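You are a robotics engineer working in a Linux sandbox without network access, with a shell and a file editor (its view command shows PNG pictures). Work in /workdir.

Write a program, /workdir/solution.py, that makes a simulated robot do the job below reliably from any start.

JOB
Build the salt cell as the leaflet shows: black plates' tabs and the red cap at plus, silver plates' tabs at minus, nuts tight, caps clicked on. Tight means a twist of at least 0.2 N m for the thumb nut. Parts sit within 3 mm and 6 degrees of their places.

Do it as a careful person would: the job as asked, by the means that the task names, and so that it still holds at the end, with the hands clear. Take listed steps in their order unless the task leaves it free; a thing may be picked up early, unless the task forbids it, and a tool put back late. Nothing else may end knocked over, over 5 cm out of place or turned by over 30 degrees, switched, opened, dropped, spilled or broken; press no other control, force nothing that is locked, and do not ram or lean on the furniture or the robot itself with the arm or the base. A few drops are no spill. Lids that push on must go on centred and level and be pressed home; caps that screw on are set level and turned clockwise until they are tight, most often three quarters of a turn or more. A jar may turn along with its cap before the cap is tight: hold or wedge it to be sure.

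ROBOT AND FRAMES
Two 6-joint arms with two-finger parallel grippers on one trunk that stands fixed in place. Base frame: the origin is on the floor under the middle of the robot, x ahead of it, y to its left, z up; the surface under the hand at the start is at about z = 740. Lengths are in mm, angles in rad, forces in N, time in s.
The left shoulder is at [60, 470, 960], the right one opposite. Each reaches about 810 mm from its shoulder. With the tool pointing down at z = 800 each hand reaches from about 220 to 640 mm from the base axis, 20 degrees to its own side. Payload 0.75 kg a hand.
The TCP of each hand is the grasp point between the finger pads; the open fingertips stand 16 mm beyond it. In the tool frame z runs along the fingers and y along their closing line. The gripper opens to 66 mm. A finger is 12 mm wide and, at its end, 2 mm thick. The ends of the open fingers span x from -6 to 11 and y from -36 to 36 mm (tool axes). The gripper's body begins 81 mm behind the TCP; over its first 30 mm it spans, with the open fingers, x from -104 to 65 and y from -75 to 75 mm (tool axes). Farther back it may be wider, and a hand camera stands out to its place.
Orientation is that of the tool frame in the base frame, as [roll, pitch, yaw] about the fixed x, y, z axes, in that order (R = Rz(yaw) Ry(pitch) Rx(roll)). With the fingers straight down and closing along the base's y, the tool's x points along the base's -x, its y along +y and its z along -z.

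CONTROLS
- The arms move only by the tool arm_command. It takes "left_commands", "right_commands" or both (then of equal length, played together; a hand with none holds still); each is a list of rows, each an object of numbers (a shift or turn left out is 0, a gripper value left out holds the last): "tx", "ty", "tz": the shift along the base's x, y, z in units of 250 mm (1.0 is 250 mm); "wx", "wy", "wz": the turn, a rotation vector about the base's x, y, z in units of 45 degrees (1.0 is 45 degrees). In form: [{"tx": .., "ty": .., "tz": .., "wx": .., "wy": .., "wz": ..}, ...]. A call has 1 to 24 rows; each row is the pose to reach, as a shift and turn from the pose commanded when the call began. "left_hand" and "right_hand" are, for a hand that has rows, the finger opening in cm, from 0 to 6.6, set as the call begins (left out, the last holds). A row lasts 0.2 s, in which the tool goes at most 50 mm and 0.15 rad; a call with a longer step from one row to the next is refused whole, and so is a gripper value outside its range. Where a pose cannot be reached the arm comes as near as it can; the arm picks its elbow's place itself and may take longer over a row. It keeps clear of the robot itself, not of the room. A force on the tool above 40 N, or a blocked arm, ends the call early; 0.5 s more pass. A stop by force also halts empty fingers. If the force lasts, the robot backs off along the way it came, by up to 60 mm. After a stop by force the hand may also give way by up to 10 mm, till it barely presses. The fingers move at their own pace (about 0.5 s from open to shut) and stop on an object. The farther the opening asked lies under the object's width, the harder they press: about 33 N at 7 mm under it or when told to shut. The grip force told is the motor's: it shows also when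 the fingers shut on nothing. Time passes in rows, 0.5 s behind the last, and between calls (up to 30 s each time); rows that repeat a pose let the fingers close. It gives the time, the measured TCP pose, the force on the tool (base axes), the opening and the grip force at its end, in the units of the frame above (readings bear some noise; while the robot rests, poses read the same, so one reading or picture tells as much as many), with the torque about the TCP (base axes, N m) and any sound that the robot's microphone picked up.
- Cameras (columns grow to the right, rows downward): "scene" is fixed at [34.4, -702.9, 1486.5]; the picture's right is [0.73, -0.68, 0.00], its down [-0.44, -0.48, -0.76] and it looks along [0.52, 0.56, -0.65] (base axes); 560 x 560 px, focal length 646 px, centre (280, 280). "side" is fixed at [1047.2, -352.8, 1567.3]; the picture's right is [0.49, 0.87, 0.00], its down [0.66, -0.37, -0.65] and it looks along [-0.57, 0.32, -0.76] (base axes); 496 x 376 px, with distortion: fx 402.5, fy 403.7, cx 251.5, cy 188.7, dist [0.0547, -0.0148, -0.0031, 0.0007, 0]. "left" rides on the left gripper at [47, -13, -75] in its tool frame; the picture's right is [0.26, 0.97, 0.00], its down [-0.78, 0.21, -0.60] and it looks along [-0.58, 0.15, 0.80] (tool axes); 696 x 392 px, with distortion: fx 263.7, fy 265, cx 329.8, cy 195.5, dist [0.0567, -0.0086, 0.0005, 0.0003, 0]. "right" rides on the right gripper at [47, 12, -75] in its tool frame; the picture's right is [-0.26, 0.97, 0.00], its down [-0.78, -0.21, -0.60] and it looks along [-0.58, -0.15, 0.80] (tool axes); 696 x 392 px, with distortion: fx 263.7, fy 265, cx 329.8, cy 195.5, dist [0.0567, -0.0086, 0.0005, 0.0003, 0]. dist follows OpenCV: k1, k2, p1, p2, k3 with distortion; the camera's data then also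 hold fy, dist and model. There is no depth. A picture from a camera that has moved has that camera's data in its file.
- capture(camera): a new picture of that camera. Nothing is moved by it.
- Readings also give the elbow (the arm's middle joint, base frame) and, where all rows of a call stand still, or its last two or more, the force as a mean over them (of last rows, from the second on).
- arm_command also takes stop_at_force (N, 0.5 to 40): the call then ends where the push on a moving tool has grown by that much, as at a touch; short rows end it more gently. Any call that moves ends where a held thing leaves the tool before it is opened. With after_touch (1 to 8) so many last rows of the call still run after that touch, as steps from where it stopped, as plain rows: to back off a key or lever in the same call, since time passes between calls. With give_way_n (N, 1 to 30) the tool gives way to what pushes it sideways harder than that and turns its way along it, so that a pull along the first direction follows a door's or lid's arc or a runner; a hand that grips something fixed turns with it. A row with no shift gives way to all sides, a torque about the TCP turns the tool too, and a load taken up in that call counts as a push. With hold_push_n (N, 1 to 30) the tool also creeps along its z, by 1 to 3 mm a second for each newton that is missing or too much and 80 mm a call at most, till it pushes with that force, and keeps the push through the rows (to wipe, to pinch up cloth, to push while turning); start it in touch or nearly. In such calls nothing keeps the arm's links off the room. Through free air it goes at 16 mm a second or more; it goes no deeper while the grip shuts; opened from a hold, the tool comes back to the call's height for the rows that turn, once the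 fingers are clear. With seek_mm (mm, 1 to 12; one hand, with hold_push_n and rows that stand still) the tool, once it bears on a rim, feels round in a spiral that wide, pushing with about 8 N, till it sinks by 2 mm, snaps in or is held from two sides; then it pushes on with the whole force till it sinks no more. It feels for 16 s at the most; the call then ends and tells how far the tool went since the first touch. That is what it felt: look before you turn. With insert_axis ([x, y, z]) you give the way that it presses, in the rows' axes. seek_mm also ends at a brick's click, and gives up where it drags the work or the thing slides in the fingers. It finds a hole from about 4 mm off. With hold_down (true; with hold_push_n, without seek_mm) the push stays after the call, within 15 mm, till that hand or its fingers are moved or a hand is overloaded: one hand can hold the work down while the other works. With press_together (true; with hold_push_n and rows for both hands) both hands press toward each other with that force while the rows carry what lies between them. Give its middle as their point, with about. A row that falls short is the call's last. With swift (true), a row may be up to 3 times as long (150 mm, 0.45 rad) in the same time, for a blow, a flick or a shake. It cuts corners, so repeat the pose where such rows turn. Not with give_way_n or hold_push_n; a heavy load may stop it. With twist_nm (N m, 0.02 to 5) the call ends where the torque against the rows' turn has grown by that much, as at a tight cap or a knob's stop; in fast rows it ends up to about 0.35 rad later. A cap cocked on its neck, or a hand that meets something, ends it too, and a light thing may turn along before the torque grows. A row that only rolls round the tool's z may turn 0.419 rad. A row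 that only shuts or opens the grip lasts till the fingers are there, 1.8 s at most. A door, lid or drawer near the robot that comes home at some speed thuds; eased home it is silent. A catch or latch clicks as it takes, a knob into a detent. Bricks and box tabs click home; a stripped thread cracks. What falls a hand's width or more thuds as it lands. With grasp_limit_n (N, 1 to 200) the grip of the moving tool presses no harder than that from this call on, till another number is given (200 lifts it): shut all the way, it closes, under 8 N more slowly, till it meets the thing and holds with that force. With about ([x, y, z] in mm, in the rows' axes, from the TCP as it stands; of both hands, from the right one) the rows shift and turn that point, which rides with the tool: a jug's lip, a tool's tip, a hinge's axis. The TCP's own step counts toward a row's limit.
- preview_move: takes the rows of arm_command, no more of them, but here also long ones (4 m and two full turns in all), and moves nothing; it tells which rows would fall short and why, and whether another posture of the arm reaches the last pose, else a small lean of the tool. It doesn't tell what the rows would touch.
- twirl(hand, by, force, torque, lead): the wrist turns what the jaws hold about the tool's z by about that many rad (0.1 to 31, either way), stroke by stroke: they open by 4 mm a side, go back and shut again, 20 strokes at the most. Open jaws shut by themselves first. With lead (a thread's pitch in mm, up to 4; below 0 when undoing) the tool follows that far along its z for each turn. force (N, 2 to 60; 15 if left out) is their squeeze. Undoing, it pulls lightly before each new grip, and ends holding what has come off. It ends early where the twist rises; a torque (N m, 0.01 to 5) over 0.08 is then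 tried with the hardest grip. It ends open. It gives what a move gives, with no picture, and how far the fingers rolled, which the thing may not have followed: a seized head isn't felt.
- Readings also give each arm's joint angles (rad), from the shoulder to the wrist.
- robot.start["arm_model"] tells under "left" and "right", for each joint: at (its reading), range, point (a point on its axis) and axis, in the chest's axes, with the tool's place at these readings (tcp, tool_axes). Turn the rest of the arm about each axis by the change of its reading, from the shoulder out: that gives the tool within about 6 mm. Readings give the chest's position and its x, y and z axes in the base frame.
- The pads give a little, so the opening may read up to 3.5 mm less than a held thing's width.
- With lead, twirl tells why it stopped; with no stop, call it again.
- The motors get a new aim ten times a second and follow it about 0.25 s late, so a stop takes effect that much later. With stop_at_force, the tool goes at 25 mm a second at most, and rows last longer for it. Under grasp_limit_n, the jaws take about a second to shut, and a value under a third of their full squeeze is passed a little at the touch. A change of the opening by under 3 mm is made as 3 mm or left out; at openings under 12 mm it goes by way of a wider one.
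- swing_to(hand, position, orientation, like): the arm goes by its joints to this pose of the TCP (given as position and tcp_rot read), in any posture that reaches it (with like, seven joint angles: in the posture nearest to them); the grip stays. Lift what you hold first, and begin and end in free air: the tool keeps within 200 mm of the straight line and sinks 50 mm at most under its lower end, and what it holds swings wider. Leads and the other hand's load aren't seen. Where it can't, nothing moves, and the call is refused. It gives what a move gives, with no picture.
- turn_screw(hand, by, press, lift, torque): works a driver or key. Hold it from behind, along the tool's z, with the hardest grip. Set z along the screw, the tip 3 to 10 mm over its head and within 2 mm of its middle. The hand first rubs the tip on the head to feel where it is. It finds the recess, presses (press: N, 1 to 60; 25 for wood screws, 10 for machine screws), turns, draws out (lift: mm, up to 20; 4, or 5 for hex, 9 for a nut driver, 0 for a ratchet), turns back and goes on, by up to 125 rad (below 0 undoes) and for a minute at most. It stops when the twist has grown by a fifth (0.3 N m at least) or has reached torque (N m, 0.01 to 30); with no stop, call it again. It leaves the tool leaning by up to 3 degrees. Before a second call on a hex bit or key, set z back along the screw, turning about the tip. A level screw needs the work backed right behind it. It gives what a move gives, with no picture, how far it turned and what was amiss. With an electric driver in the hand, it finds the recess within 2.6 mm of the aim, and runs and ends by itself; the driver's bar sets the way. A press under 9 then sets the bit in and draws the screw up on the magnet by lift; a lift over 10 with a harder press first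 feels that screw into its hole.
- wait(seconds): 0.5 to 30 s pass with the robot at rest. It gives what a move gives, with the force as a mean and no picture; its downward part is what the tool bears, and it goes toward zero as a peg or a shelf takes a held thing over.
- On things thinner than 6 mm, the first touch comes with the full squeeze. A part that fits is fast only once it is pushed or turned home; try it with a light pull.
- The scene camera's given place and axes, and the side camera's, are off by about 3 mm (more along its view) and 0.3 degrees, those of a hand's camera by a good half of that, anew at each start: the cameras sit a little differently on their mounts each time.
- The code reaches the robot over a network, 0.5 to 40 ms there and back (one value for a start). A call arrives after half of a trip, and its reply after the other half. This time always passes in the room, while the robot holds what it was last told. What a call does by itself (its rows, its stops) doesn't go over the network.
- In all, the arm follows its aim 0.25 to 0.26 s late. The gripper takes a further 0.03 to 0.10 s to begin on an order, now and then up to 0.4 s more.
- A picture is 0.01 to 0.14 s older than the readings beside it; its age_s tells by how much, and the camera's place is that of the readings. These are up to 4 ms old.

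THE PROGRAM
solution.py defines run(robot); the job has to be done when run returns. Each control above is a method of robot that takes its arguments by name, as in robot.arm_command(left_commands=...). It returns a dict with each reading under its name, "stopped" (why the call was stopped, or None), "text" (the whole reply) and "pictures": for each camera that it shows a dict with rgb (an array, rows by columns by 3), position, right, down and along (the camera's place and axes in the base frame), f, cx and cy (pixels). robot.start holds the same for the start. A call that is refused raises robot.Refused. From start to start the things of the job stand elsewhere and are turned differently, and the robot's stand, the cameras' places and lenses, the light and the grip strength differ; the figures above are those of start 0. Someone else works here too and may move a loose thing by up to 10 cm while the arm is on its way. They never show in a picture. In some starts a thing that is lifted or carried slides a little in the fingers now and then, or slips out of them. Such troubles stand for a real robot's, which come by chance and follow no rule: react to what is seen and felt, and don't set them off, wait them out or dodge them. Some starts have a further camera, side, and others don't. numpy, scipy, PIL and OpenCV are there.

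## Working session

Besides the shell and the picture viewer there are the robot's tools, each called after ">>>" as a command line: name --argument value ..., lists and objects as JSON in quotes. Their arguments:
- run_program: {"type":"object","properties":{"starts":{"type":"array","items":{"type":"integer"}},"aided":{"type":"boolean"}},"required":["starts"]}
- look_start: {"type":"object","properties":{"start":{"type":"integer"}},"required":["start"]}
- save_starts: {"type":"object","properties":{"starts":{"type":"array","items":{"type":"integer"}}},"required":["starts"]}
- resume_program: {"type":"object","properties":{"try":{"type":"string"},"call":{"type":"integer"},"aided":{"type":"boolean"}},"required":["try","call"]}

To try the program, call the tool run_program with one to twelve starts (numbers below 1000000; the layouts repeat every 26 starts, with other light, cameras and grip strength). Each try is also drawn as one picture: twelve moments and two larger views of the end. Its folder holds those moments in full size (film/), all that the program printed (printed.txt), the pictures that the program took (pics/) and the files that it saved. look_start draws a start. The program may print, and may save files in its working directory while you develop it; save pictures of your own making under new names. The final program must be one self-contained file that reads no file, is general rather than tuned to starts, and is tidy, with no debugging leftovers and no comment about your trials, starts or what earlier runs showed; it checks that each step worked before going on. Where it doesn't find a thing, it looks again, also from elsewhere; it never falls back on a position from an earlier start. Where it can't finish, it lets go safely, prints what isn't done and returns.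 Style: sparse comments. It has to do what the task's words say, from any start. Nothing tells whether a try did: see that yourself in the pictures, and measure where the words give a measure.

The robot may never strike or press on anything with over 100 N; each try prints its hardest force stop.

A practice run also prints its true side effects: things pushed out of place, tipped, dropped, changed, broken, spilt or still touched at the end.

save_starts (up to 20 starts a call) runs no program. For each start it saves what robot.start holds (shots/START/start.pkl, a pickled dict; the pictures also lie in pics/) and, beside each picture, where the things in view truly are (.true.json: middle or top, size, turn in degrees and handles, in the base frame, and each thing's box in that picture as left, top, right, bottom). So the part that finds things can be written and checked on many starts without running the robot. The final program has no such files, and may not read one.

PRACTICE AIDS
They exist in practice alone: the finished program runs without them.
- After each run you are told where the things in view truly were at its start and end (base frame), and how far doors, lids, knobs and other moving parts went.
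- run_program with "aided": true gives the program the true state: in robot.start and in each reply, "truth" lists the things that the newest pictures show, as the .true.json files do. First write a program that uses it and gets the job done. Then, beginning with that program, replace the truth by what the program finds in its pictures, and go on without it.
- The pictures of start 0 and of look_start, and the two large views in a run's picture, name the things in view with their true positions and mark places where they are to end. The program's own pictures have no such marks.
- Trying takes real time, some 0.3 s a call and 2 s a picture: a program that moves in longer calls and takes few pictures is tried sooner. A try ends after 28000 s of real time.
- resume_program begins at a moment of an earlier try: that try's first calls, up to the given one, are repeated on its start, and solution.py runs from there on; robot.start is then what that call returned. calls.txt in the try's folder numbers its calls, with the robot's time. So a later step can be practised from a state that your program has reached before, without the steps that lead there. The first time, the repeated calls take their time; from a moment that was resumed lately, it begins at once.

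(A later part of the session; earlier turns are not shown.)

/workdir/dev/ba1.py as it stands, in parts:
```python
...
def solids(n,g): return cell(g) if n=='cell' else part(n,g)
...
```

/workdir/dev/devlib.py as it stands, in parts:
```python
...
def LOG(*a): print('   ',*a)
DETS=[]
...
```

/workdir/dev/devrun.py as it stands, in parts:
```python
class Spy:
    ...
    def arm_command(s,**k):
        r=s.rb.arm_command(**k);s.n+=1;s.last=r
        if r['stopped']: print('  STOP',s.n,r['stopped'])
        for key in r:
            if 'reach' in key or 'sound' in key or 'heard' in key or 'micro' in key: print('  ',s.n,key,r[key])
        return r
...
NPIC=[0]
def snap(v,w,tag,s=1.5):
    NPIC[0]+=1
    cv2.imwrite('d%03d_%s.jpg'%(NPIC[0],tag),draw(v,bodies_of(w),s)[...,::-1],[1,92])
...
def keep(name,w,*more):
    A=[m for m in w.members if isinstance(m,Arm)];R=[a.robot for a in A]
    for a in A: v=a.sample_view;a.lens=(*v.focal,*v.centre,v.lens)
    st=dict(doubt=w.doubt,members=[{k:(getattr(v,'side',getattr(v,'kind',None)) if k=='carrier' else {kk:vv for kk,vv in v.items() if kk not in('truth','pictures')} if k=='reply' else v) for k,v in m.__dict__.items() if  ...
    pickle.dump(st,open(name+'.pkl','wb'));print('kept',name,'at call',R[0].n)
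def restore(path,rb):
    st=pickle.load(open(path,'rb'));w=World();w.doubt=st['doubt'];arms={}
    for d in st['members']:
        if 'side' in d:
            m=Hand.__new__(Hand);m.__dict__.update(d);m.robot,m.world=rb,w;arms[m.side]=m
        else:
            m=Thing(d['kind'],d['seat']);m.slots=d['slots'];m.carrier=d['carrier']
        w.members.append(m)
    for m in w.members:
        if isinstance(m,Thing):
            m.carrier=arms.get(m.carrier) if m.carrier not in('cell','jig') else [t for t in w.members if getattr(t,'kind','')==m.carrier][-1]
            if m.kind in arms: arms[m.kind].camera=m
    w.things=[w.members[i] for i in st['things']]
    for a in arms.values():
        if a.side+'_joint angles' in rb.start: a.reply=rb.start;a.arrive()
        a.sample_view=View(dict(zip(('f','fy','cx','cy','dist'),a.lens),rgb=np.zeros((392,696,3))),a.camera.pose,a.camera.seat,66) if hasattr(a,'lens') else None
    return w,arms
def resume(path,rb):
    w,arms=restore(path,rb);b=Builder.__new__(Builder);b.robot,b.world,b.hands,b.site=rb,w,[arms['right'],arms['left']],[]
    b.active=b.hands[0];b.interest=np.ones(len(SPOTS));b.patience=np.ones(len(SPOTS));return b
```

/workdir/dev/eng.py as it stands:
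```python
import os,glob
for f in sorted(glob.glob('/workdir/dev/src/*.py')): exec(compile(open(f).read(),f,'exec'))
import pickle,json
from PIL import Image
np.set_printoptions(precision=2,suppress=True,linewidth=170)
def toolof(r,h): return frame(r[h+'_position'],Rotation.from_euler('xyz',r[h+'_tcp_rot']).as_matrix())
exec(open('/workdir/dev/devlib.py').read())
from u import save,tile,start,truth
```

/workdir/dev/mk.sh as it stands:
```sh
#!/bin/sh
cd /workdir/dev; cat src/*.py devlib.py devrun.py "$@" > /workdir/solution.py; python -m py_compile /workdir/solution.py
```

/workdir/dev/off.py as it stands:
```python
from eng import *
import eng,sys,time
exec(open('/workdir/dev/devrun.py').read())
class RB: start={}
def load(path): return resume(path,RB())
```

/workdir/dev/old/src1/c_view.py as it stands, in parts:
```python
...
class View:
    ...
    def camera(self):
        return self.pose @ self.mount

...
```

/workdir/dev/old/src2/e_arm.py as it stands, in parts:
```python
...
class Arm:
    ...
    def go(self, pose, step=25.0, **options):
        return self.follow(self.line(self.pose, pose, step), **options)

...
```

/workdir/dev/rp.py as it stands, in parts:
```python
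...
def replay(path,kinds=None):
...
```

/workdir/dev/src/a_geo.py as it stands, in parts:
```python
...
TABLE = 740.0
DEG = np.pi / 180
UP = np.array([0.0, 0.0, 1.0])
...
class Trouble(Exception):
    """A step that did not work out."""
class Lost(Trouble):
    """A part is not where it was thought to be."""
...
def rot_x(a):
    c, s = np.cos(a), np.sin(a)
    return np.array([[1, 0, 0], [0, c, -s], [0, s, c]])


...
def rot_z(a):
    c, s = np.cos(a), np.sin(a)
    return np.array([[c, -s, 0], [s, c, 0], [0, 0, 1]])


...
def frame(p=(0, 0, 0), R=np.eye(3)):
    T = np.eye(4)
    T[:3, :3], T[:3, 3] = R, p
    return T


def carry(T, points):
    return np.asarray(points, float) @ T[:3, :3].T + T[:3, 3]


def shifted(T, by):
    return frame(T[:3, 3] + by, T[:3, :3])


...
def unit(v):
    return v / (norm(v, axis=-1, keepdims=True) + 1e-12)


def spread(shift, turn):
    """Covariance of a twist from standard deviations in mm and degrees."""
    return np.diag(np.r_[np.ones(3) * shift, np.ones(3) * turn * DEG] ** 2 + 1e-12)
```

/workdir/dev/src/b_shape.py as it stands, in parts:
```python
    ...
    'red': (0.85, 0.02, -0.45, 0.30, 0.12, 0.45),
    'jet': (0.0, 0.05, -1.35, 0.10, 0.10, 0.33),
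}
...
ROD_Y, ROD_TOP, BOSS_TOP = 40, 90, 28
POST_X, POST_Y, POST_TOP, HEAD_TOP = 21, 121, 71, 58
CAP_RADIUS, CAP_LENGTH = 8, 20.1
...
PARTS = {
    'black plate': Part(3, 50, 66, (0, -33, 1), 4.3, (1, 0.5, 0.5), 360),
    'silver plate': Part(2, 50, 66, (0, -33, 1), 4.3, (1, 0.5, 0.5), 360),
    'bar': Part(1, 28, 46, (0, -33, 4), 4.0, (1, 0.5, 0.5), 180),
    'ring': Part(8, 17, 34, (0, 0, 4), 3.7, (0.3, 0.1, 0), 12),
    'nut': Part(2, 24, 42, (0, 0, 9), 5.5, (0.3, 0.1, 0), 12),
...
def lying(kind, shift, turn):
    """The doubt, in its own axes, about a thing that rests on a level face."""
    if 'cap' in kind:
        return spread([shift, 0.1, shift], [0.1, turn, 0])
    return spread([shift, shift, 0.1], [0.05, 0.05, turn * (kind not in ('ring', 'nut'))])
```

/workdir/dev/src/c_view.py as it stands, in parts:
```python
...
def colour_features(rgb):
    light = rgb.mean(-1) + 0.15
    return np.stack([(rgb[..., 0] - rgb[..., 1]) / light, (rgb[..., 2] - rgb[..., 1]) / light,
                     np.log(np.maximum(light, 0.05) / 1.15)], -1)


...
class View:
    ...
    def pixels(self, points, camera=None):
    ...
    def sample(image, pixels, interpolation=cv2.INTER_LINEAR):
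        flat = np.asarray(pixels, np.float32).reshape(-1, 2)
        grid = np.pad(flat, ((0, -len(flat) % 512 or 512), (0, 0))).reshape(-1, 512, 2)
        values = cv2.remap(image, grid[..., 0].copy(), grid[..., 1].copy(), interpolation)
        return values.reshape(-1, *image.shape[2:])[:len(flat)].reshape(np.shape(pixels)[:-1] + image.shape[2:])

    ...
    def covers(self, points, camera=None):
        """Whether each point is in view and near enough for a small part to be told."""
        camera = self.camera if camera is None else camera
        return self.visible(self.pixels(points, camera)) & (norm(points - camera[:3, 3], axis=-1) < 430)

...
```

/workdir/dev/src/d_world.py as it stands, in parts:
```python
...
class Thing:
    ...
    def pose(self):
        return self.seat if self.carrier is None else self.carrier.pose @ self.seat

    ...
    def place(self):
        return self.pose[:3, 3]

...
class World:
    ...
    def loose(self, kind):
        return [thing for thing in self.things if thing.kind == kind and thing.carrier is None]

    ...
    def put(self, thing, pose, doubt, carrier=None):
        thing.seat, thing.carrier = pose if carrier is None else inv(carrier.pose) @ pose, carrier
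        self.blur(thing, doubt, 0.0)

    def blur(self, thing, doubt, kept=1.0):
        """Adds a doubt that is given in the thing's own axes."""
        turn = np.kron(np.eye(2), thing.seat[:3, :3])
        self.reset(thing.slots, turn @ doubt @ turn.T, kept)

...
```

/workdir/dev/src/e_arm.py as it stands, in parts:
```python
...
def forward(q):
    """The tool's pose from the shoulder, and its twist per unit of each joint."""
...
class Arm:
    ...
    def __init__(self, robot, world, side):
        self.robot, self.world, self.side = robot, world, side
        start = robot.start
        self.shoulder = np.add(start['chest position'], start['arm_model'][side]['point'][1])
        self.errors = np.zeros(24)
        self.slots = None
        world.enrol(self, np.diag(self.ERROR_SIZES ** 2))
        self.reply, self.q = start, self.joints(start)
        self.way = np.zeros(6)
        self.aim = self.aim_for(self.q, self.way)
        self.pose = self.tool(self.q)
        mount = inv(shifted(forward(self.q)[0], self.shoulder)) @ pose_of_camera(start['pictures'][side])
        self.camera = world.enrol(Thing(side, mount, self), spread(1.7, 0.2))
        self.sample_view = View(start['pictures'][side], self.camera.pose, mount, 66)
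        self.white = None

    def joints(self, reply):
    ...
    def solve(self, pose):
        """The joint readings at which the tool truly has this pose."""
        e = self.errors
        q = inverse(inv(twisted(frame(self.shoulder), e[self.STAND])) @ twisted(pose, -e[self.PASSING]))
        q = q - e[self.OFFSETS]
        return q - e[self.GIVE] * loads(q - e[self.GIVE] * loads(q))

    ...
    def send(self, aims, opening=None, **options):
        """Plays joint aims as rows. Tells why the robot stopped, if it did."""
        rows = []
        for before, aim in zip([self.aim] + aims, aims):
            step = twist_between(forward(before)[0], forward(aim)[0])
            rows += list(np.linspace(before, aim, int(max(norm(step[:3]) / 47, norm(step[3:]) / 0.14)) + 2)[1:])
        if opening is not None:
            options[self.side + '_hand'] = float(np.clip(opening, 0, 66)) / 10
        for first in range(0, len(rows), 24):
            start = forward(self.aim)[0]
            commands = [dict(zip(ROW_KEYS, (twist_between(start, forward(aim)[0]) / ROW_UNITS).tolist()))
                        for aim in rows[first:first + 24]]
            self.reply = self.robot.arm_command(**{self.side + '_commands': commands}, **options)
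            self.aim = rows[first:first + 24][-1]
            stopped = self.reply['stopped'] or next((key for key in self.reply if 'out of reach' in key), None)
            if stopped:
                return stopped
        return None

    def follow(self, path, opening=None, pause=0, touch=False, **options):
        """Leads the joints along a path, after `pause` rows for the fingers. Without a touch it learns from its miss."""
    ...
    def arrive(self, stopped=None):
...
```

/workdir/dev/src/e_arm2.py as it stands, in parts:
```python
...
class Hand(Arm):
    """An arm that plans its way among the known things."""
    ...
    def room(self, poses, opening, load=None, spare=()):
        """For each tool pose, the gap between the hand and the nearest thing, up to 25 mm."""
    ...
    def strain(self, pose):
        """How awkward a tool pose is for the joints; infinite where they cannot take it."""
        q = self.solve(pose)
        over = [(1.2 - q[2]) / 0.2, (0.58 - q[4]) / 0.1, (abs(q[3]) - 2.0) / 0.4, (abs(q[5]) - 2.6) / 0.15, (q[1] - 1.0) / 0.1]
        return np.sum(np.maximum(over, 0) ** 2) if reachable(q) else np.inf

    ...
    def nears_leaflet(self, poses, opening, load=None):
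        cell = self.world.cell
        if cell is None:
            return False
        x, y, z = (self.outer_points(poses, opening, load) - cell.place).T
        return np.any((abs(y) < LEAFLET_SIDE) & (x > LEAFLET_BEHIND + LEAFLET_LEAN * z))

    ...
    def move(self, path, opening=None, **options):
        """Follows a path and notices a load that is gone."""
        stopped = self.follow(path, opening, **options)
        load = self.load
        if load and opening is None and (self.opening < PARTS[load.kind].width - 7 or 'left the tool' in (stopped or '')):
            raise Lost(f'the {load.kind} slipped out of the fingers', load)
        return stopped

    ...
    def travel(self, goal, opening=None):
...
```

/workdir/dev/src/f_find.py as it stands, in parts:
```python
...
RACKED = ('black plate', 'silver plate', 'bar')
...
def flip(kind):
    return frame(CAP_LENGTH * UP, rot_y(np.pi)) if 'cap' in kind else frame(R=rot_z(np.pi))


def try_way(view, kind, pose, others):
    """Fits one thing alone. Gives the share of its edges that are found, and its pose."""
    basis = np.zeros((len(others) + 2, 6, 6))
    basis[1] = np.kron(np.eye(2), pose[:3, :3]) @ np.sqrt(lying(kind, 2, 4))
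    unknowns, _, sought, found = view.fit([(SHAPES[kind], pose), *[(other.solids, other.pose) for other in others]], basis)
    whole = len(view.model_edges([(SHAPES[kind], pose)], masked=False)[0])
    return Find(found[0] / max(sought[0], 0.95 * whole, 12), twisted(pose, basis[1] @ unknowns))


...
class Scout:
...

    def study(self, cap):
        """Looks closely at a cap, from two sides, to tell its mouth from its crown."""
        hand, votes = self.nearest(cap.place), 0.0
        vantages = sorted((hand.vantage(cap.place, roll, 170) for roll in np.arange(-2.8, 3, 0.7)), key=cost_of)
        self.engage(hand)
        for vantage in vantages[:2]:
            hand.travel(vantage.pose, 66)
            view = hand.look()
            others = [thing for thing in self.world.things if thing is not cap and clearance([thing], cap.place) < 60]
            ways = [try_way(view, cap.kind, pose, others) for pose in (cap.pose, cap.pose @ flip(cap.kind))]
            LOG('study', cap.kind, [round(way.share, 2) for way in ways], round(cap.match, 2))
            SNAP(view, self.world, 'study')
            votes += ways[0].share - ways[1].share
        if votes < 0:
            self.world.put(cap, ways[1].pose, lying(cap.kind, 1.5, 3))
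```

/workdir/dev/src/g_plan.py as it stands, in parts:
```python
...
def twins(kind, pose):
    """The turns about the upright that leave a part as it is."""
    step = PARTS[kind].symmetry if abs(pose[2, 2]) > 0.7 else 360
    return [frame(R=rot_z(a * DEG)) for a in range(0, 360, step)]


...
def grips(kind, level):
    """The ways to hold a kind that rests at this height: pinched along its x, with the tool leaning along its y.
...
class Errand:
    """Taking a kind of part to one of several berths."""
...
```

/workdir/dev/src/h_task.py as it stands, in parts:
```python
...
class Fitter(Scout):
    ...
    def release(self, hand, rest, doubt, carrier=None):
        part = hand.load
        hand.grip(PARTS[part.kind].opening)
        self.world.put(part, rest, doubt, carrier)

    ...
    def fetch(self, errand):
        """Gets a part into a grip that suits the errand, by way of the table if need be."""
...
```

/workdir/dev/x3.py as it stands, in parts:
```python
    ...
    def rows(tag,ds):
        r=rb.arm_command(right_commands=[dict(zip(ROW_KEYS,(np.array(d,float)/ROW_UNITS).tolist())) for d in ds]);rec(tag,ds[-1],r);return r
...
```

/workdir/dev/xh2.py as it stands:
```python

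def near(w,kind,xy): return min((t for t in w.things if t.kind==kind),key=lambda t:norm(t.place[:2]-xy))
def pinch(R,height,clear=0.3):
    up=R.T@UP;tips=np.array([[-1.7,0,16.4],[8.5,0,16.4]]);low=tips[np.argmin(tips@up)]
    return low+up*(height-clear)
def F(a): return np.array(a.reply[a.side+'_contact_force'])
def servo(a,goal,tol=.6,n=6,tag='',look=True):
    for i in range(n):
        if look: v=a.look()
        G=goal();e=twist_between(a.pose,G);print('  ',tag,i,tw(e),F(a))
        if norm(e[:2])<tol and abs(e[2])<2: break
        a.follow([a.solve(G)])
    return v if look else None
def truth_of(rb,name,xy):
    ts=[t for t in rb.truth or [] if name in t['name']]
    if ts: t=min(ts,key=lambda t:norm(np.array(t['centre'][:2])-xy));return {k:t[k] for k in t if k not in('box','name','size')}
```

View /workdir/runs/032_start8/caps.png

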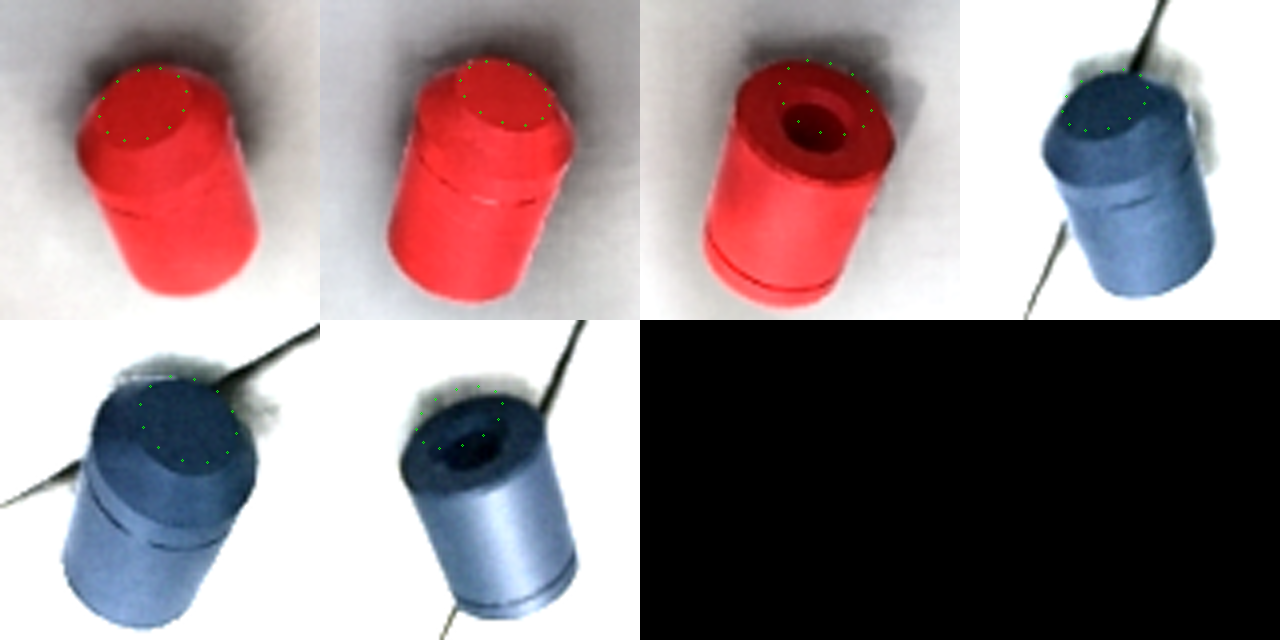

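```bash
cd /workdir/dev; cat rp.py s7.py x12.py
```

```text
# replay recorded survey views with the things at their true places: gives calibrated views
from eng import *
import eng,sys,time
CELLS=pickle.load(open('cells.pkl','rb'))
class RB: pass
def load(path):
    REC,DETS,things,st=pickle.load(open(path+'/rec.pkl','rb'));i=int(path.split('start')[-1])%26
    return i,REC,DETS,things,st
def replay(path,kinds=None):
    i,REC,DETS,things,st=load(path);rb=RB();rb.start=st;b=Builder(rb);b.engage=lambda h:None;views=[]
    for r in REC:
        h=next(h for h in b.hands if h.side==r['side'])
        def travel(*a,h=h,r=r):
            h.joints=lambda reply:r['q'];h.arrive()
        h.travel=travel;rb.capture=lambda camera:{'pictures':{camera:r['pic']}}
        cap=h.capture;h.capture=lambda:views.append(cap()) or views[-1]
        n=sum(x['side']==r['side'] for x in REC[:len(views)])
        b.scan(Vantage(0,h,None),list(PARTS) if kinds is None else kinds,*((.75,15) if n<(4 if h.side=='right' else 3) else ()));del h.capture
    return i,b,views,REC
exec(open('rp.py').read())
import eng
ft=View.fit;N=[0]
def fit(self,b,basis,guess=0):
    N[0]+=np.ndim(guess);return ft(self,b,basis,guess)
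View.fit=fit
def SC(b,h,v,f):
    w=b.world;S=sum(t.sought for t in w.things)
    if N[0]: print('%s%d:%.2f'%(h.side[0] if f else h.side[0].upper(),N[0],sum(t.sought*t.match for t in w.things)/max(S,1)),end=' ')
    N[0]=0
eng.SCAN=SC
for path in sys.argv[1:]:
    i,b,v,R=replay(path);print('\n   ',i,[(k,b.missing(k)) for k in PARTS if b.missing(k)])
    tr=[(KIND[t['name']],tpose(t)) for t in truth(i)];E=np.array([min((t.place-q[:3,3] for k,q in tr if k==t.kind),key=norm) for t in b.world.things if t.kind in KIND.values()]);print('    spread',abs(E-np.median(E,0)).max(0))
REC=[]
def SCAN(b,hand,view,fitted):
    REC.append(dict(side=hand.side,q=hand.q,pic=b.robot.pic,opening=hand.opening,truth=b.robot.truth,ndet=len(DETS),fitted=fitted))
def run(robot):
    rb=Spy(robot);b=Builder(rb)
    try: b.survey()
    except Trouble as e: print('TROUBLE',e)
    pickle.dump((REC,DETS,[(t.kind,t.pose) for t in b.world.things],{k:v for k,v in rb.start.items()}),open('rec.pkl','wb'))
    keep('cal',b.world)
    print(''.join(r['side'][0] if r['fitted'] else r['side'][0].upper() for r in REC),'cpu %.0f'%time.process_time())
```

```bash
cd /workdir/dev; cat > s10.py <<'E'
exec(open('rp.py').read())
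for path in sys.argv[1:]:
    i,b,views,R=replay(path);cap=b.world.loose('black cap')
    if not cap: print(i,'none');continue
    cap=cap[0];rows=[]
    for v in views:
        if v.covers(cap.place[None])[0] and norm(cap.place-v.camera[:3,3])<380:
            c=v.pixels(cap.place).round().astype(int);p=v.image[max(c[1]-9,0):c[1]+10,max(c[0]-9,0):c[0]+10].reshape(-1,3)
            p=p[np.argsort(p.sum(1))[:50]];rows.append(np.median(colour_features(p),0))
    print(i,len(rows),np.median(rows,0),np.std(rows,0))
E
export OMP_NUM_THREADS=1; python s10.py ../runs/026_start{0,8} ../runs/027_start{1,4} > o0.txt & python s10.py ../runs/027_start{7,14,16,22} > o22.txt; wait; cat o0.txt o22.txt
```

```text
0 2 [ 0.01  0.04 -1.45] [0.03 0.06 0.04]
8 5 [-0.11  0.14 -1.3 ] [0.01 0.01 0.17]
1 4 [ 0.03 -0.03 -0.67] [0.03 0.04 0.69]
4 6 [-0.01  0.   -0.21] [0.02 0.06 0.42]
7 6 [-0.07  0.13 -1.12] [0.02 0.02 0.1 ]
14 7 [-0.03  0.11 -1.05] [0.01 0.01 0.06]
16 9 [-0.02  0.1  -1.2 ] [0.03 0.04 0.18]
22 9 [ 0.02  0.01 -1.41] [0.04 0.06 0.28]
```

```bash
cd /workdir/dev; cat > s11.py <<'E'
exec(open('rp.py').read())
out=[]
for path in sys.argv[1:]:
    i,b,views,R=replay(path);cap=b.world.loose('black cap')[0];ims=[];print(i,cap.place,[(round(d[1],2),round(d[2],2),d[3][:2,3].round(),round(d[4],1)) for d in DETS if d[0]=='black cap' and d[2]>.6]);DETS.clear()
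    for v in views:
        if v.covers(cap.place[None])[0] and norm(cap.place-v.camera[:3,3])<380:
            c=v.pixels(cap.place).round().astype(int);im=np.pad(v.rgb,((30,30),(30,30),(0,0)))[c[1]:c[1]+60,c[0]:c[0]+60].astype(np.uint8)
            ims.append(cv2.resize(im,None,fx=3,fy=3,interpolation=cv2.INTER_CUBIC))
    out.append(np.hstack((ims+[ims[0]*0]*7)[:7]))
cv2.imwrite('/workdir/v/a.png',np.vstack(out)[...,::-1])
E
python s11.py ../runs/027_start{1,4}
```

```text
1 [470.   -49.28 748.03] [(np.float32(0.58), np.float64(0.97), array([481., -49.]), np.float64(1.3))]
4 [440.45 -86.02 748.01] [(np.float32(0.51), np.float64(0.87), array([436., -77.]), np.float64(1.4))]
```

View /workdir/v/a.png

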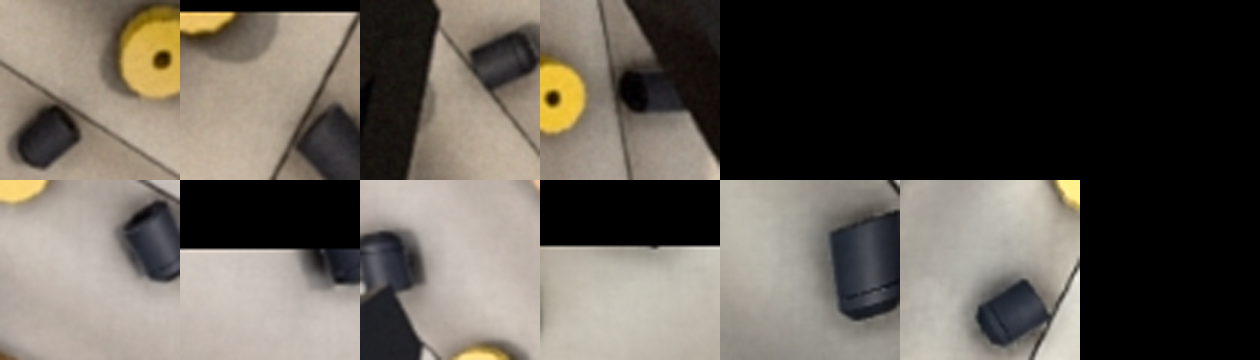

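```bash
cd /workdir/dev; python - <<'E'
import re
def sub(f,a,b):
    s=open('src/'+f).read();assert s.count(a)==1,(f,a,s.count(a));open('src/'+f,'w').write(s.replace(a,b))
sub('b_shape.py',"'jet': (0.0, 0.05, -1.35, 0.10, 0.10, 0.33)","'jet': (-0.04, 0.09, -1.30, 0.09, 0.09, 0.30)")
s=open('src/f_find.py').read();s=s[:s.index("\n    def study(")];open('src/f_find.py','w').write(s)
sub('f_find.py','''def try_way(''','''def shows_mouth(view, cap):
    """Whether there is a dark hole where a cap's crown is thought to be."""
    circle = np.array([rot_z(a)[0] for a in np.arange(12) * 30 * DEG])
    middles = np.array([(x, y, CAP_LENGTH) for x, y in product(np.arange(-3.5, 3.6, 0.5), repeat=2)])[:, None]
    hole, rim = (view.sample(view.image, view.pixels(carry(cap.pose, middles + radius * circle))).mean(-1) for radius in (1.5, 4.6))
    LOG('mouth', np.min(hole.mean(1) / np.percentile(rim, 15, axis=1)))
    return np.any(hole.mean(1) < 0.75 * np.percentile(rim, 15, axis=1))


def try_way(''')
sub('e_arm.py','''            self.reply = self.robot.arm_command(**{self.side + '_commands': commands}, **options)
''','''            try:
                self.reply = self.robot.arm_command(**{self.side + '_commands': commands}, **options)
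            except self.robot.Refused as refusal:
                self.arrive()
                raise Trouble(str(refusal)) from refusal
            self.heard += self.reply.get('heard', '')
''')
sub('e_arm.py','''        self.white = None
''','''        self.white, self.heard = None, ''
''')
sub('e_arm.py','''    SLACK = ''','''    STIFFNESS = np.array([43, 265, 227, 78, 37, 10.4]) * 1e3  # N mm per rad
    SLACK = ''')
sub('h_task.py','''            hand.look()
            if part.match < 0.5:
                raise Lost(f'the {part.kind} is not where it was', part)
''','''            view = hand.look()
            if part.match < 0.5:
                raise Lost(f'the {part.kind} is not where it was', part)
            if 'cap' in part.kind and unit(hand.camera.place - part.place) @ part.pose[:3, 2] > 0.5 and shows_mouth(view, part):
                self.world.put(part, part.pose @ flip(part.kind), lying(part.kind, 2, 4))
                raise Trouble(f'the {part.kind} lies the other way round')
''')
sub('devrun.py'.join(['../','']),"m.robot,m.world=rb,w;","m.robot,m.world,m.heard=rb,w,'';")
E
cat > src/i_build.py <<'E'


# ---------------------------------------------------------------- the job

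NOSE = 2 * DEG  # a plate comes down with its near hole first
STACK_TOP = BOSS_TOP + 50


def steps():
    """The leaflet's steps: each part's kind and its place in the cell's frame."""
    layers, level = [], BOSS_TOP
    for kind in ('black plate', 'silver plate') * 2:
        layers += [(kind, (0, 0, level))] + [('ring', (0, side * ROD_Y, level + 2)) for side in (1, -1)]
        level += 10
    layers += [('black plate', (0, 0, level)), ('bar', (0, 0, level + 2))]
    layers += [('nut', (0, side * ROD_Y, STACK_TOP)) for side in (1, -1)]
    return layers + [('red cap', (POST_X, POST_Y, HEAD_TOP)), ('black cap', (-POST_X, POST_Y, HEAD_TOP))]


class Builder(Fitter):
    def errand(self, kind, place, top):
        cell = self.world.cell
        berths = [cell.pose @ frame(place) @ turn for turn in twins(kind, frame())]
        below = [thing for thing in self.world.things if thing.carrier is cell and thing.kind in RACKED + ('ring',)]
        return Errand(kind, berths, top - place[2] + 25, below * (kind in RACKED + ('ring',)), exact=True)

    def thread(self, leg, top):
        """Pokes at the tips till the held part's holes take them. Gives the tool's pose for a height over the tips."""
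        hand, part, cell = leg.hand, leg.part, self.world.cell
        berth = inv(cell.pose) @ leg.berth
        holes = np.array([(x, y, 0) for x, y, _ in part.solids[0].holes] or [0 * UP])
        tips = carry(berth, holes) * [1, 1, 0] + top * UP
        aside = np.zeros(3)

        def over(height, nose=0.0):
            lean = frame(holes[0], rot_x(nose * (len(holes) > 1))) @ frame(-holes[0])
            return cell.pose @ shifted(berth, aside + (top - berth[2, 3] + height) * UP) @ lean @ inv(part.seat)

        def offsets():
            return carry(inv(cell.pose) @ part.pose, holes) - tips

        hand.travel(over(22, NOSE))
        hand.look()
        for attempt in range(16):
            if attempt % 4 == 0:
                hand.go(over(10, NOSE), step=13)
                hand.look()
            hand.move([hand.solve(over(height, NOSE)) for height in (11, 7, 4, 1, -2, -5, -8)[attempt % 4 == 0:]], touch=True)
            felt = offsets()
            self.world.blur(cell, lying('cell', 0.3, 0.1))
            hand.look()
            seen = offsets()
            LOG('poke', attempt, felt.ravel(), seen.ravel(), aside[:2], round(part.match, 2))
            if np.all(seen[:, 2] < [-4, -1.8][:len(holes)]) and np.all(norm(seen[:, :2], axis=1) < 3):
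                aside[:] = 0
                return over
            aside[:2] -= 0.4 * np.clip(seen[:, :2].mean(0), -3, 3)
            hand.go(over(8, NOSE), step=10)
        raise Trouble(f'the {part.kind} does not go on')

    def lower(self, hand, over, level):
        part, cell = hand.load, self.world.cell
        for _ in range(3):
            hand.go(over(level - ROD_TOP + 2), step=9, touch=True)
            LOG('low', carry(inv(cell.pose), part.place), FORCE(hand))
            if part.place[2] < cell.place[2] + level + 7:
                break
            hand.look()

    def press(self, hand):
        """Pushes straight down, harder each time, till the cap snaps on."""
        rest, lever = hand.aim, forward(hand.q)[1][2]
        for force in range(5, 34, 4):
            if 'snap' not in hand.heard and hand.send([rest - force * lever / hand.STIFFNESS] * 3):
                hand.arrive(stopped=True)
                break
            LOG('press', force, FORCE(hand), hand.heard)
        else:
            hand.send([rest - 2 * lever / hand.STIFFNESS] * 2)
            hand.arrive()

    def lay(self, kind, place):
        top = POST_TOP if 'cap' in kind else ROD_TOP
        leg = self.fetch(self.errand(kind, place, top))
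        hand, part, cell = leg.hand, leg.part, self.world.cell
        rest = inv(cell.pose) @ leg.berth
        hand.heard = ''
        over = self.thread(leg, top)
        if 'cap' in kind:
            self.press(hand)
        elif kind == 'nut':
            rest[2, 3] += 5
        else:
            self.lower(hand, over, place[2])
        clear = over(15)
        self.release(hand, cell.pose @ rest, spread([0.5, 0.5, 0.3], [0.1, 0.1, 0.4]), cell)
        self.world.blur(cell, lying('cell', 0.3, 0.1))
        hand.go(clear)
        hand.look()
        LOG('laid', kind, part.sought, round(part.match, 2), part.seat[:3, 3] - place)
        return part
E
cat > x17.py <<'E'
def FORCE(a): return F(a)
def run(robot):
    rb=Spy(robot);b=resume('/workdir/runs/028_start8/cal.pkl',rb);w=b.world;cell=w.cell
    lk=Hand.look
    def look(h): v=lk(h);snap(v,w,'l',1);return v
    Hand.look=look
    for n,(kind,place) in enumerate(steps()[:15]):
        t=b.lay(kind,place);print(n,NPIC[0],rb.last['t'],truth_of(rb,{'black plate':'anode','silver plate':'cathode'}.get(kind,kind),t.place[:2]))
        keep('s%d'%n,w)
E
sh mk.sh xh2.py x17.py
```

```text
(no output)
```

>>> resume_program --try "028_start8" --call 68 --aided true

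```text
start 8: the program ran to its end; ended at 731 s after 339 calls; force stops 0; side effects: none; picture: runs/033_start8/film.png
truly, at the start (base frame, mm): anode plate middle [662.0, 304.0, 755.0], turned 169.0 degrees; spacer ring middle [446.0, 278.0, 744.0], turned -170.0 degrees; spacer ring middle [399.0, -203.0, 744.0], turned 156.0 degrees; cathode plate middle [577.0, -295.0, 755.0], turned -180.0 degrees; spacer ring middle [395.0, 217.0, 744.0], turned 75.0 degrees; spacer ring middle [357.0, -24.0, 744.0], turned -125.0 degrees; anode plate middle [647.0, 225.0, 755.0], turned 169.0 degrees; spacer ring middle [464.0, -75.0, 744.0], turned -164.0 degrees; spacer ring middle [402.0, -415.0, 744.0], turned 164.0 degrees; cathode plate middle [577.0, -375.0, 755.0], turned -180.0 degrees; spacer ring middle [462.0, 367.0, 744.0], turned -133.0 degrees; spacer ring middle [356.0, -356.0, 744.0], turned 78.0 degrees; anode plate middle [631.0, 147.0, 755.0], turned 169.0 degrees; clamp bar middle [566.0, -456.0, 758.0], turned 0.0 degrees; thumb nut middle [385.0, 19.0, 747.0], turned -9.0 degrees; thumb nut middle [432.0, -268.0, 747.0], turned 124.0 degrees
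truly, at the end (base frame, mm): anode plate middle [550.0, -89.0, 809.0], turned -90.0 degrees; spacer ring middle [551.0, -60.0, 784.0], turned -169.0 degrees; cathode plate middle [550.0, -89.0, 779.0], turned -90.0 degrees; spacer ring middle [551.0, -140.0, 784.0], turned -156.0 degrees; anode plate middle [551.0, -89.0, 789.0], turned -90.0 degrees; spacer ring middle [551.0, -60.0, 794.0], turned -153.0 degrees; cathode plate middle [551.0, -88.0, 799.0], turned -90.0 degrees; spacer ring middle [551.0, -140.0, 804.0], turned -148.0 degrees; spacer ring middle [551.0, -59.0, 774.0], turned 145.0 degrees; anode plate middle [552.0, -88.0, 769.0], turned -90.0 degrees; clamp bar middle [551.0, -100.0, 814.0], turned 91.0 degrees; thumb nut middle [385.0, 19.0, 747.0], turned -9.0 degrees; thumb nut middle [551.0, -59.0, 831.0], turned 101.0 degrees; red terminal cap middle [357.0, 112.0, 748.0], turned 69.0 degrees; black terminal cap middle [423.0, -121.0, 748.0], turned -53.0 degrees; cell carrier middle [551.0, -67.0, 789.0], turned -90.0 degrees
0, 'tilt': 0, 'foot_top_z': [788.0, 790.0]}
kept s6 at call 157
    poke 0 [ 0.27  0.56 -7.26] [ 0.27  0.58 -7.39] [0. 0.] 0.88
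    low [ 0.24 40.22 51.16] [2.9 5.7 4.6]
    laid ring 39 1.0 [ 0.15 -0.38 -0.17]
7 50 474.6 {'centre': [549.0, -62.0, 784.0], 'yaw': -169.0, 'tilt': 0, 'foot_top_z': [780.0, 788.0]}
kept s7 at call 174
    poke 0 [ 1.44 -0.37 -8.85] [ 1.   -0.6  -8.63] [0. 0.] 0.86
    low [  0.09 -40.88  51.72] [1.5 2.9 4.4]
    laid ring 34 1.0 [-0.11 -0.93  0.04]
8 58 522.2 {'centre': [549.0, -142.0, 794.0], 'yaw': 62.0, 'tilt': 0, 'foot_top_z': [790.0, 798.0]}
kept s8 at call 203
    poke 0 [  0.1   -0.36 -10.83   0.04  -0.41  -8.18] [ -0.05  -0.19 -10.8   -0.18  -0.23  -8.28] [0. 0.] 1.0
    low [ 0.61  0.37 59.03] [-14.6  -8.6   3.1]
    laid silver plate 83 1.0 [ 0.31  0.34 -0.2 ]
9 63 549.3 {'centre': [549.0, -91.0, 779.0], 'yaw': -90.0, 'tilt': 0, 'foot_top_z': [778.0, 780.0]}
kept s9 at call 219
    poke 0 [-0.46  0.52 -9.28] [-0.55  0.47 -9.59] [0. 0.] 0.79
    low [-0.35 39.68 61.15] [5.5 3.1 5.1]
    laid ring 38 0.77 [-0.26 -1.32 -0.08]
10 71 590.7 {'centre': [549.0, -62.0, 804.0], 'yaw': -170.0, 'tilt': 0, 'foot_top_z': [800.0, 808.0]}
kept s10 at call 247
    poke 0 [  0.18   0.03 -10.34] [  0.41   0.48 -10.05] [0. 0.] 0.8
    low [  0.13 -39.84  61.51] [4.9 2.8 4.4]
    laid ring 41 0.82 [ 0.01 -0.97 -0.06]
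11 79 633.7 {'centre': [549.0, -142.0, 784.0], 'yaw': -156.0, 'tilt': 0, 'foot_top_z': [780.0, 788.0]}
kept s11 at call 275
    poke 0 [ -0.85  -0.72 -11.03  -0.72  -0.76  -8.51] [ -0.27  -0.5  -11.05  -0.26  -0.54  -8.48] [0. 0.] 0.91
    low [-1.16 -0.7  70.27] [-16.   -8.5   3.5]
    laid black plate 79 0.97 [-0.59 -0.32 -0.12]
12 87 684.6 {'centre': [548.0, -91.0, 809.0], 'yaw': -90.0, 'tilt': 0, 'foot_top_z': [808.0, 810.0]}
kept s12 at call 304
    poke 0 [ -0.74  -0.63 -11.83  -0.56  -0.68  -8.96] [ -0.44  -0.53 -11.38  -0.38  -0.57  -8.99] [0. 0.] 0.96
    low [ 0.77 -0.17 71.05] [-19.8 -10.3   3.2]
    laid bar 62 1.0 [ 0.29 -0.39 -0.13]
13 92 705.0 {'centre': [549.0, -102.0, 814.0], 'yaw': 91.0, 'tilt': 0, 'foot_top_z': [810.0, 818.0]}
kept s13 at call 319
    poke 0 [ 1.24  1.26 -1.45] [ 0.42  0.4  -1.72] [0. 0.] 0.98
    poke 1 [ 1.13  2.05 -1.53] [ 0.08  0.71 -1.73] [-0.17 -0.16] 0.98
    poke 2 [-0.15 -0.08 -7.95] [-0.07 -0.2  -7.78] [-0.2  -0.45] 0.96
    laid nut 62 1.0 [ 0.   -0.43  4.85]
14 99 730.6 {'centre': [551.0, -59.0, 831.0], 'yaw': 101.0, 'tilt': 0, 'foot_top_z': [823.0, 838.0]}
kept s14 at call 339
```

```bash
cd /workdir/dev; grep -v kept ../runs/033_start8/printed.txt | head -32 | cut -c1-140
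```

```text
    poke 0 [-1.06  1.14 -9.19 -1.26  1.09 -6.35] [-0.95  0.99 -9.25 -1.16  0.93 -6.26] [0. 0.] 0.94
    low [ 0.14 -0.08 29.71] [-9.9 -5.3  4. ]
    laid black plate 106 0.89 [0.65 0.14 0.07]
0 11 265.4 {'centre': [550.0, -89.0, 769.0], 'yaw': -90.0, 'tilt': 0, 'foot_top_z': [768.0, 770.0]}
    poke 0 [-0.26  0.31 -9.62] [-0.16  0.13 -9.36] [0. 0.] 0.81
    low [ 0.47 39.47 30.41] [-13.9 -16.4   5.5]
    laid ring 33 1.0 [ 0.2  -0.12  0.06]
1 16 295.1 {'centre': [550.0, -60.0, 774.0], 'yaw': 145.0, 'tilt': 0, 'foot_top_z': [770.0, 778.0]}
    poke 0 [ 2.29  0.13 -0.5 ] [ 1.95  0.16 -0.22] [0. 0.] 0.84
    poke 1 [ 0.01 -0.56 -8.61] [-0.45 -0.14 -8.29] [-0.78 -0.06] 0.74
    low [ -0.42 -41.28  30.05] [-7.9 -5.7  7.1]
    laid ring 40 1.0 [-0.16 -0.69  0.01]
2 22 319.3 {'centre': [550.0, -141.0, 774.0], 'yaw': -150.0, 'tilt': 0, 'foot_top_z': [770.0, 778.0]}
    poke 0 [-0.32 -0.53 -9.99 -0.39 -0.58 -7.14] [-0.09 -0.12 -9.72 -0.33 -0.16 -7.07] [0. 0.] 0.98
    low [-1.16 -1.41 39.  ] [3.7 0.9 4. ]
    laid silver plate 81 0.98 [-0.64 -0.57 -0.07]
3 27 346.0 {'centre': [549.0, -91.0, 779.0], 'yaw': -90.0, 'tilt': 0, 'foot_top_z': [778.0, 780.0]}
    poke 0 [-0.1   0.36 -8.  ] [ 0.14  0.14 -8.09] [0. 0.] 0.75
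    low [-0.36 39.55 40.79] [3.2 5.7 4.8]
    laid ring 40 1.0 [-0.09 -0.65 -0.45]
4 32 374.4 {'centre': [549.0, -61.0, 784.0], 'yaw': -169.0, 'tilt': 0, 'foot_top_z': [780.0, 788.0]}
    poke 0 [-0.31 -1.06 -8.8 ] [-0.22 -0.44 -8.53] [0. 0.] 0.77
    low [  0.24 -40.49  42.57] [1.8 2.7 6. ]
    laid ring 41 1.0 [-0.12 -0.4  -0.06]
5 37 392.6 {'centre': [549.0, -142.0, 784.0], 'yaw': -156.0, 'tilt': 0, 'foot_top_z': [780.0, 788.0]}
    poke 0 [  0.19   0.81 -10.57  -0.02   0.75  -7.57] [  0.2    0.67 -10.34  -0.05   0.62  -7.42] [0. 0.] 0.9
    low [ 0.52 -0.81 48.35] [-16.  -9.   3.]
    laid black plate 101 0.88 [ 0.72 -0.4  -0.05]
6 45 445.2 {'centre': [550.0, -91.0, 789.0], 'yaw': -90.0, 'tilt': 0, 'foot_top_z': [788.0, 790.0]}
    poke 0 [ 0.27  0.56 -7.26] [ 0.27  0.58 -7.39] [0. 0.] 0.88
    low [ 0.24 40.22 51.16] [2.9 5.7 4.6]
    laid ring 39 1.0 [ 0.15 -0.38 -0.17]
```

View /workdir/runs/033_start8/film.png

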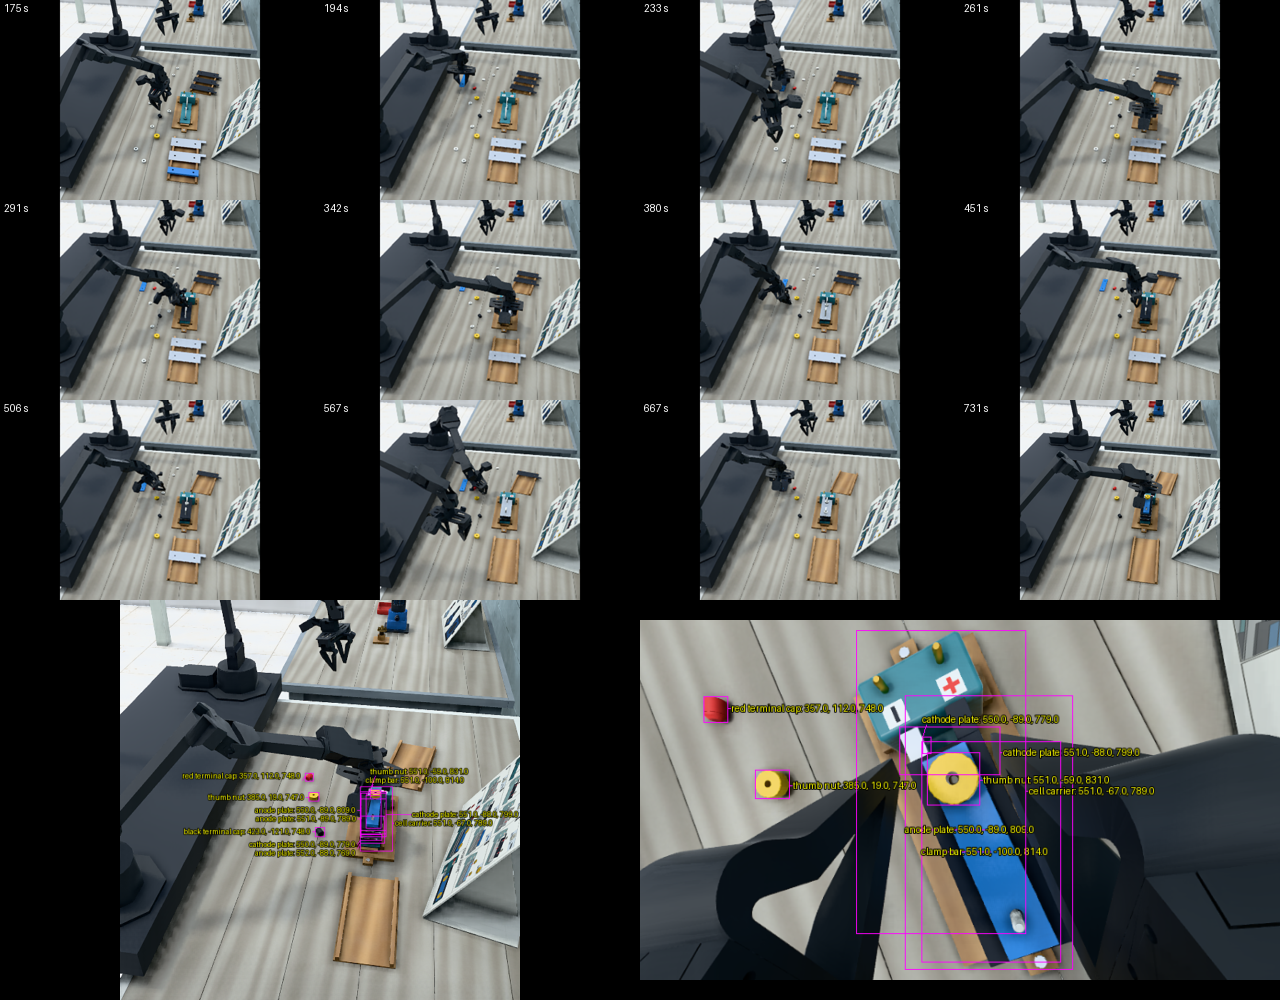

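```bash
cd /workdir/dev; cat >> src/i_build.py <<'E'

    def sweep(self, nut, hand):
        """The longest arc of tool poses on which a hand can turn a nut clockwise."""
        axis = frame(nut.place * [1, 1, 0] + (self.world.cell.place[2] + STACK_TOP + 2) * UP)
        best = []
        for grip in grips('nut', TABLE + STACK_TOP):
            poses = [axis @ frame(R=rot_z(-a * DEG)) @ inv(grip.seat) for a in range(0, 540, 6)]
            arc = []
            for pose, gap in zip(poses, hand.room(poses, PARTS['nut'].opening, spare=[nut])):
                if gap < 3 or hand.strain(pose) > 5 or hand.nears_leaflet([pose], 66):
                    arc = []
                elif arc and abs(hand.solve(pose) - hand.solve(arc[-1])).max() > 0.3:
                    arc = [pose]
                else:
                    arc = arc + [pose]
                if len(best) < len(arc) <= 26:
                    best = arc
        return best
E
cat > s12.py <<'E'
exec(open('off.py').read())
b=load('/workdir/runs/033_start8/s14.pkl');w=b.world;nut=[t for t in w.things if t.kind=='nut' and t.carrier][0]
jig=w.things[0];j0=jig.seat.copy()
for d in ((0,0),(50,50),(0,-50),(0,-100)):
    jig.seat=shifted(j0,(*d,0))
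    for y in (40,-40):
        nut.seat=frame((0,y,83))
        for h in b.hands:
            t0=time.time();arc=b.sweep(nut,h)
            if arc: print(d,y,h.side,6*len(arc)-6,'tilt %.0f'%(np.arccos(-arc[0][2,2])/DEG),'top' if arc[0][2,0]>.01 else 'under',h.solve(arc[0]),h.solve(arc[-1]),'%.1f'%(time.time()-t0))
E
python s12.py
```

```text
(0, 0) 40 right 102 tilt 36 under [ 0.54  0.96  0.87  0.62  1.05 -1.29] [ 0.87  0.98  0.83 -0.63  1.08  1.31] 0.9
(0, 0) 40 left 12 tilt 45 under [-0.86  1.04  0.79  0.2   0.53 -0.22] [-0.81  1.04  0.79 -0.16  0.53  0.28] 0.8
(0, 0) -40 right 150 tilt 30 under [ 0.42  0.96  0.84  0.53  1.32 -1.6 ] [ 0.77  0.98  0.8  -0.54  1.36  1.62] 0.9
(50, 50) 40 right 42 tilt 45 under [ 0.62  1.02  0.82  0.52  0.62 -0.76] [ 0.8   1.04  0.79 -0.57  0.67  0.82] 0.8
(50, 50) 40 left 12 tilt 45 under [-0.76  1.05  0.78  0.21  0.53 -0.23] [-0.71  1.05  0.78 -0.15  0.54  0.27] 0.8
(50, 50) -40 right 84 tilt 36 under [ 0.47  1.01  0.78  0.57  1.01 -1.12] [ 0.75  1.    0.81 -0.57  0.98  1.1 ] 0.8
(0, -50) 40 right 132 tilt 30 under [ 0.47  0.97  0.81  0.53  1.25 -1.46] [ 0.8   0.98  0.8  -0.54  1.27  1.46] 0.9
(0, -50) -40 right 150 tilt 30 under [ 0.35  0.75  1.24  0.58  1.04 -1.5 ] [ 0.7   0.97  0.82 -0.52  1.47  1.83] 0.9
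(0, -100) 40 right 150 tilt 30 under [ 0.39  0.97  0.81  0.53  1.4  -1.71] [ 0.74  0.86  1.03 -0.56  1.19  1.56] 0.9
(0, -100) -40 right 150 tilt 30 under [ 0.26  0.7   1.33  0.59  1.04 -1.61] [ 0.63  0.83  1.09 -0.54  1.32  1.84] 0.9
```

```bash
cd /workdir/dev; cat > x18.py <<'E'
def FORCE(a): return F(a)
def run(robot):
    rb=Spy(robot);b=resume('/workdir/runs/033_start8/s14.pkl',rb);w=b.world;cell=w.cell;a=b.hands[0]
    nut=[t for t in w.things if t.kind=='nut' and t.carrier][0]
    snap(a.look(),w,'l',1);print(nut.seat[:3,3],nut.match,truth_of(rb,'nut',nut.place[:2]))
    arc=[inv(cell.pose)@p for p in b.sweep(nut,a)];P=lambda i:cell.pose@arc[i]
    def tq():
        t=np.array(a.reply['right_ft_torque']);return np.array([t@a.pose[:3,2]/abs(a.pose[2,2]),-t[2],(a.q-a.aim)[5]*1000])
    a.travel(shifted(P(0),25*UP),42);snap(a.look(),w,'l',1);a.go(P(0),step=9)
    for i in range(21):
        path=[a.solve(P(k)) for k in range(len(arc))]
        a.follow([],0,pause=4,touch=True,grasp_limit_n=8);o=a.opening
        a.follow(path[1:],touch=True)
        print(i,o,a.opening,a.reply['right_finger_force'],tq(),F(a),a.heard,end=' ')
        a.follow(path[-2::-1],36,pause=3)
        w.blur(nut,spread([0,0,.3],0));w.blur(cell,lying('cell',.3,.1));v=a.look();t=truth_of(rb,'nut',nut.place[:2]) or {};print(nut.seat[:3,3],round(nut.match,2),t.get('centre'),t.get('yaw'),round(a.reply['t']))
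        if i%8==0: snap(v,w,'b',1)
    keep('down',w)
E
sh mk.sh xh2.py x18.py
```

```text
(no output)
```

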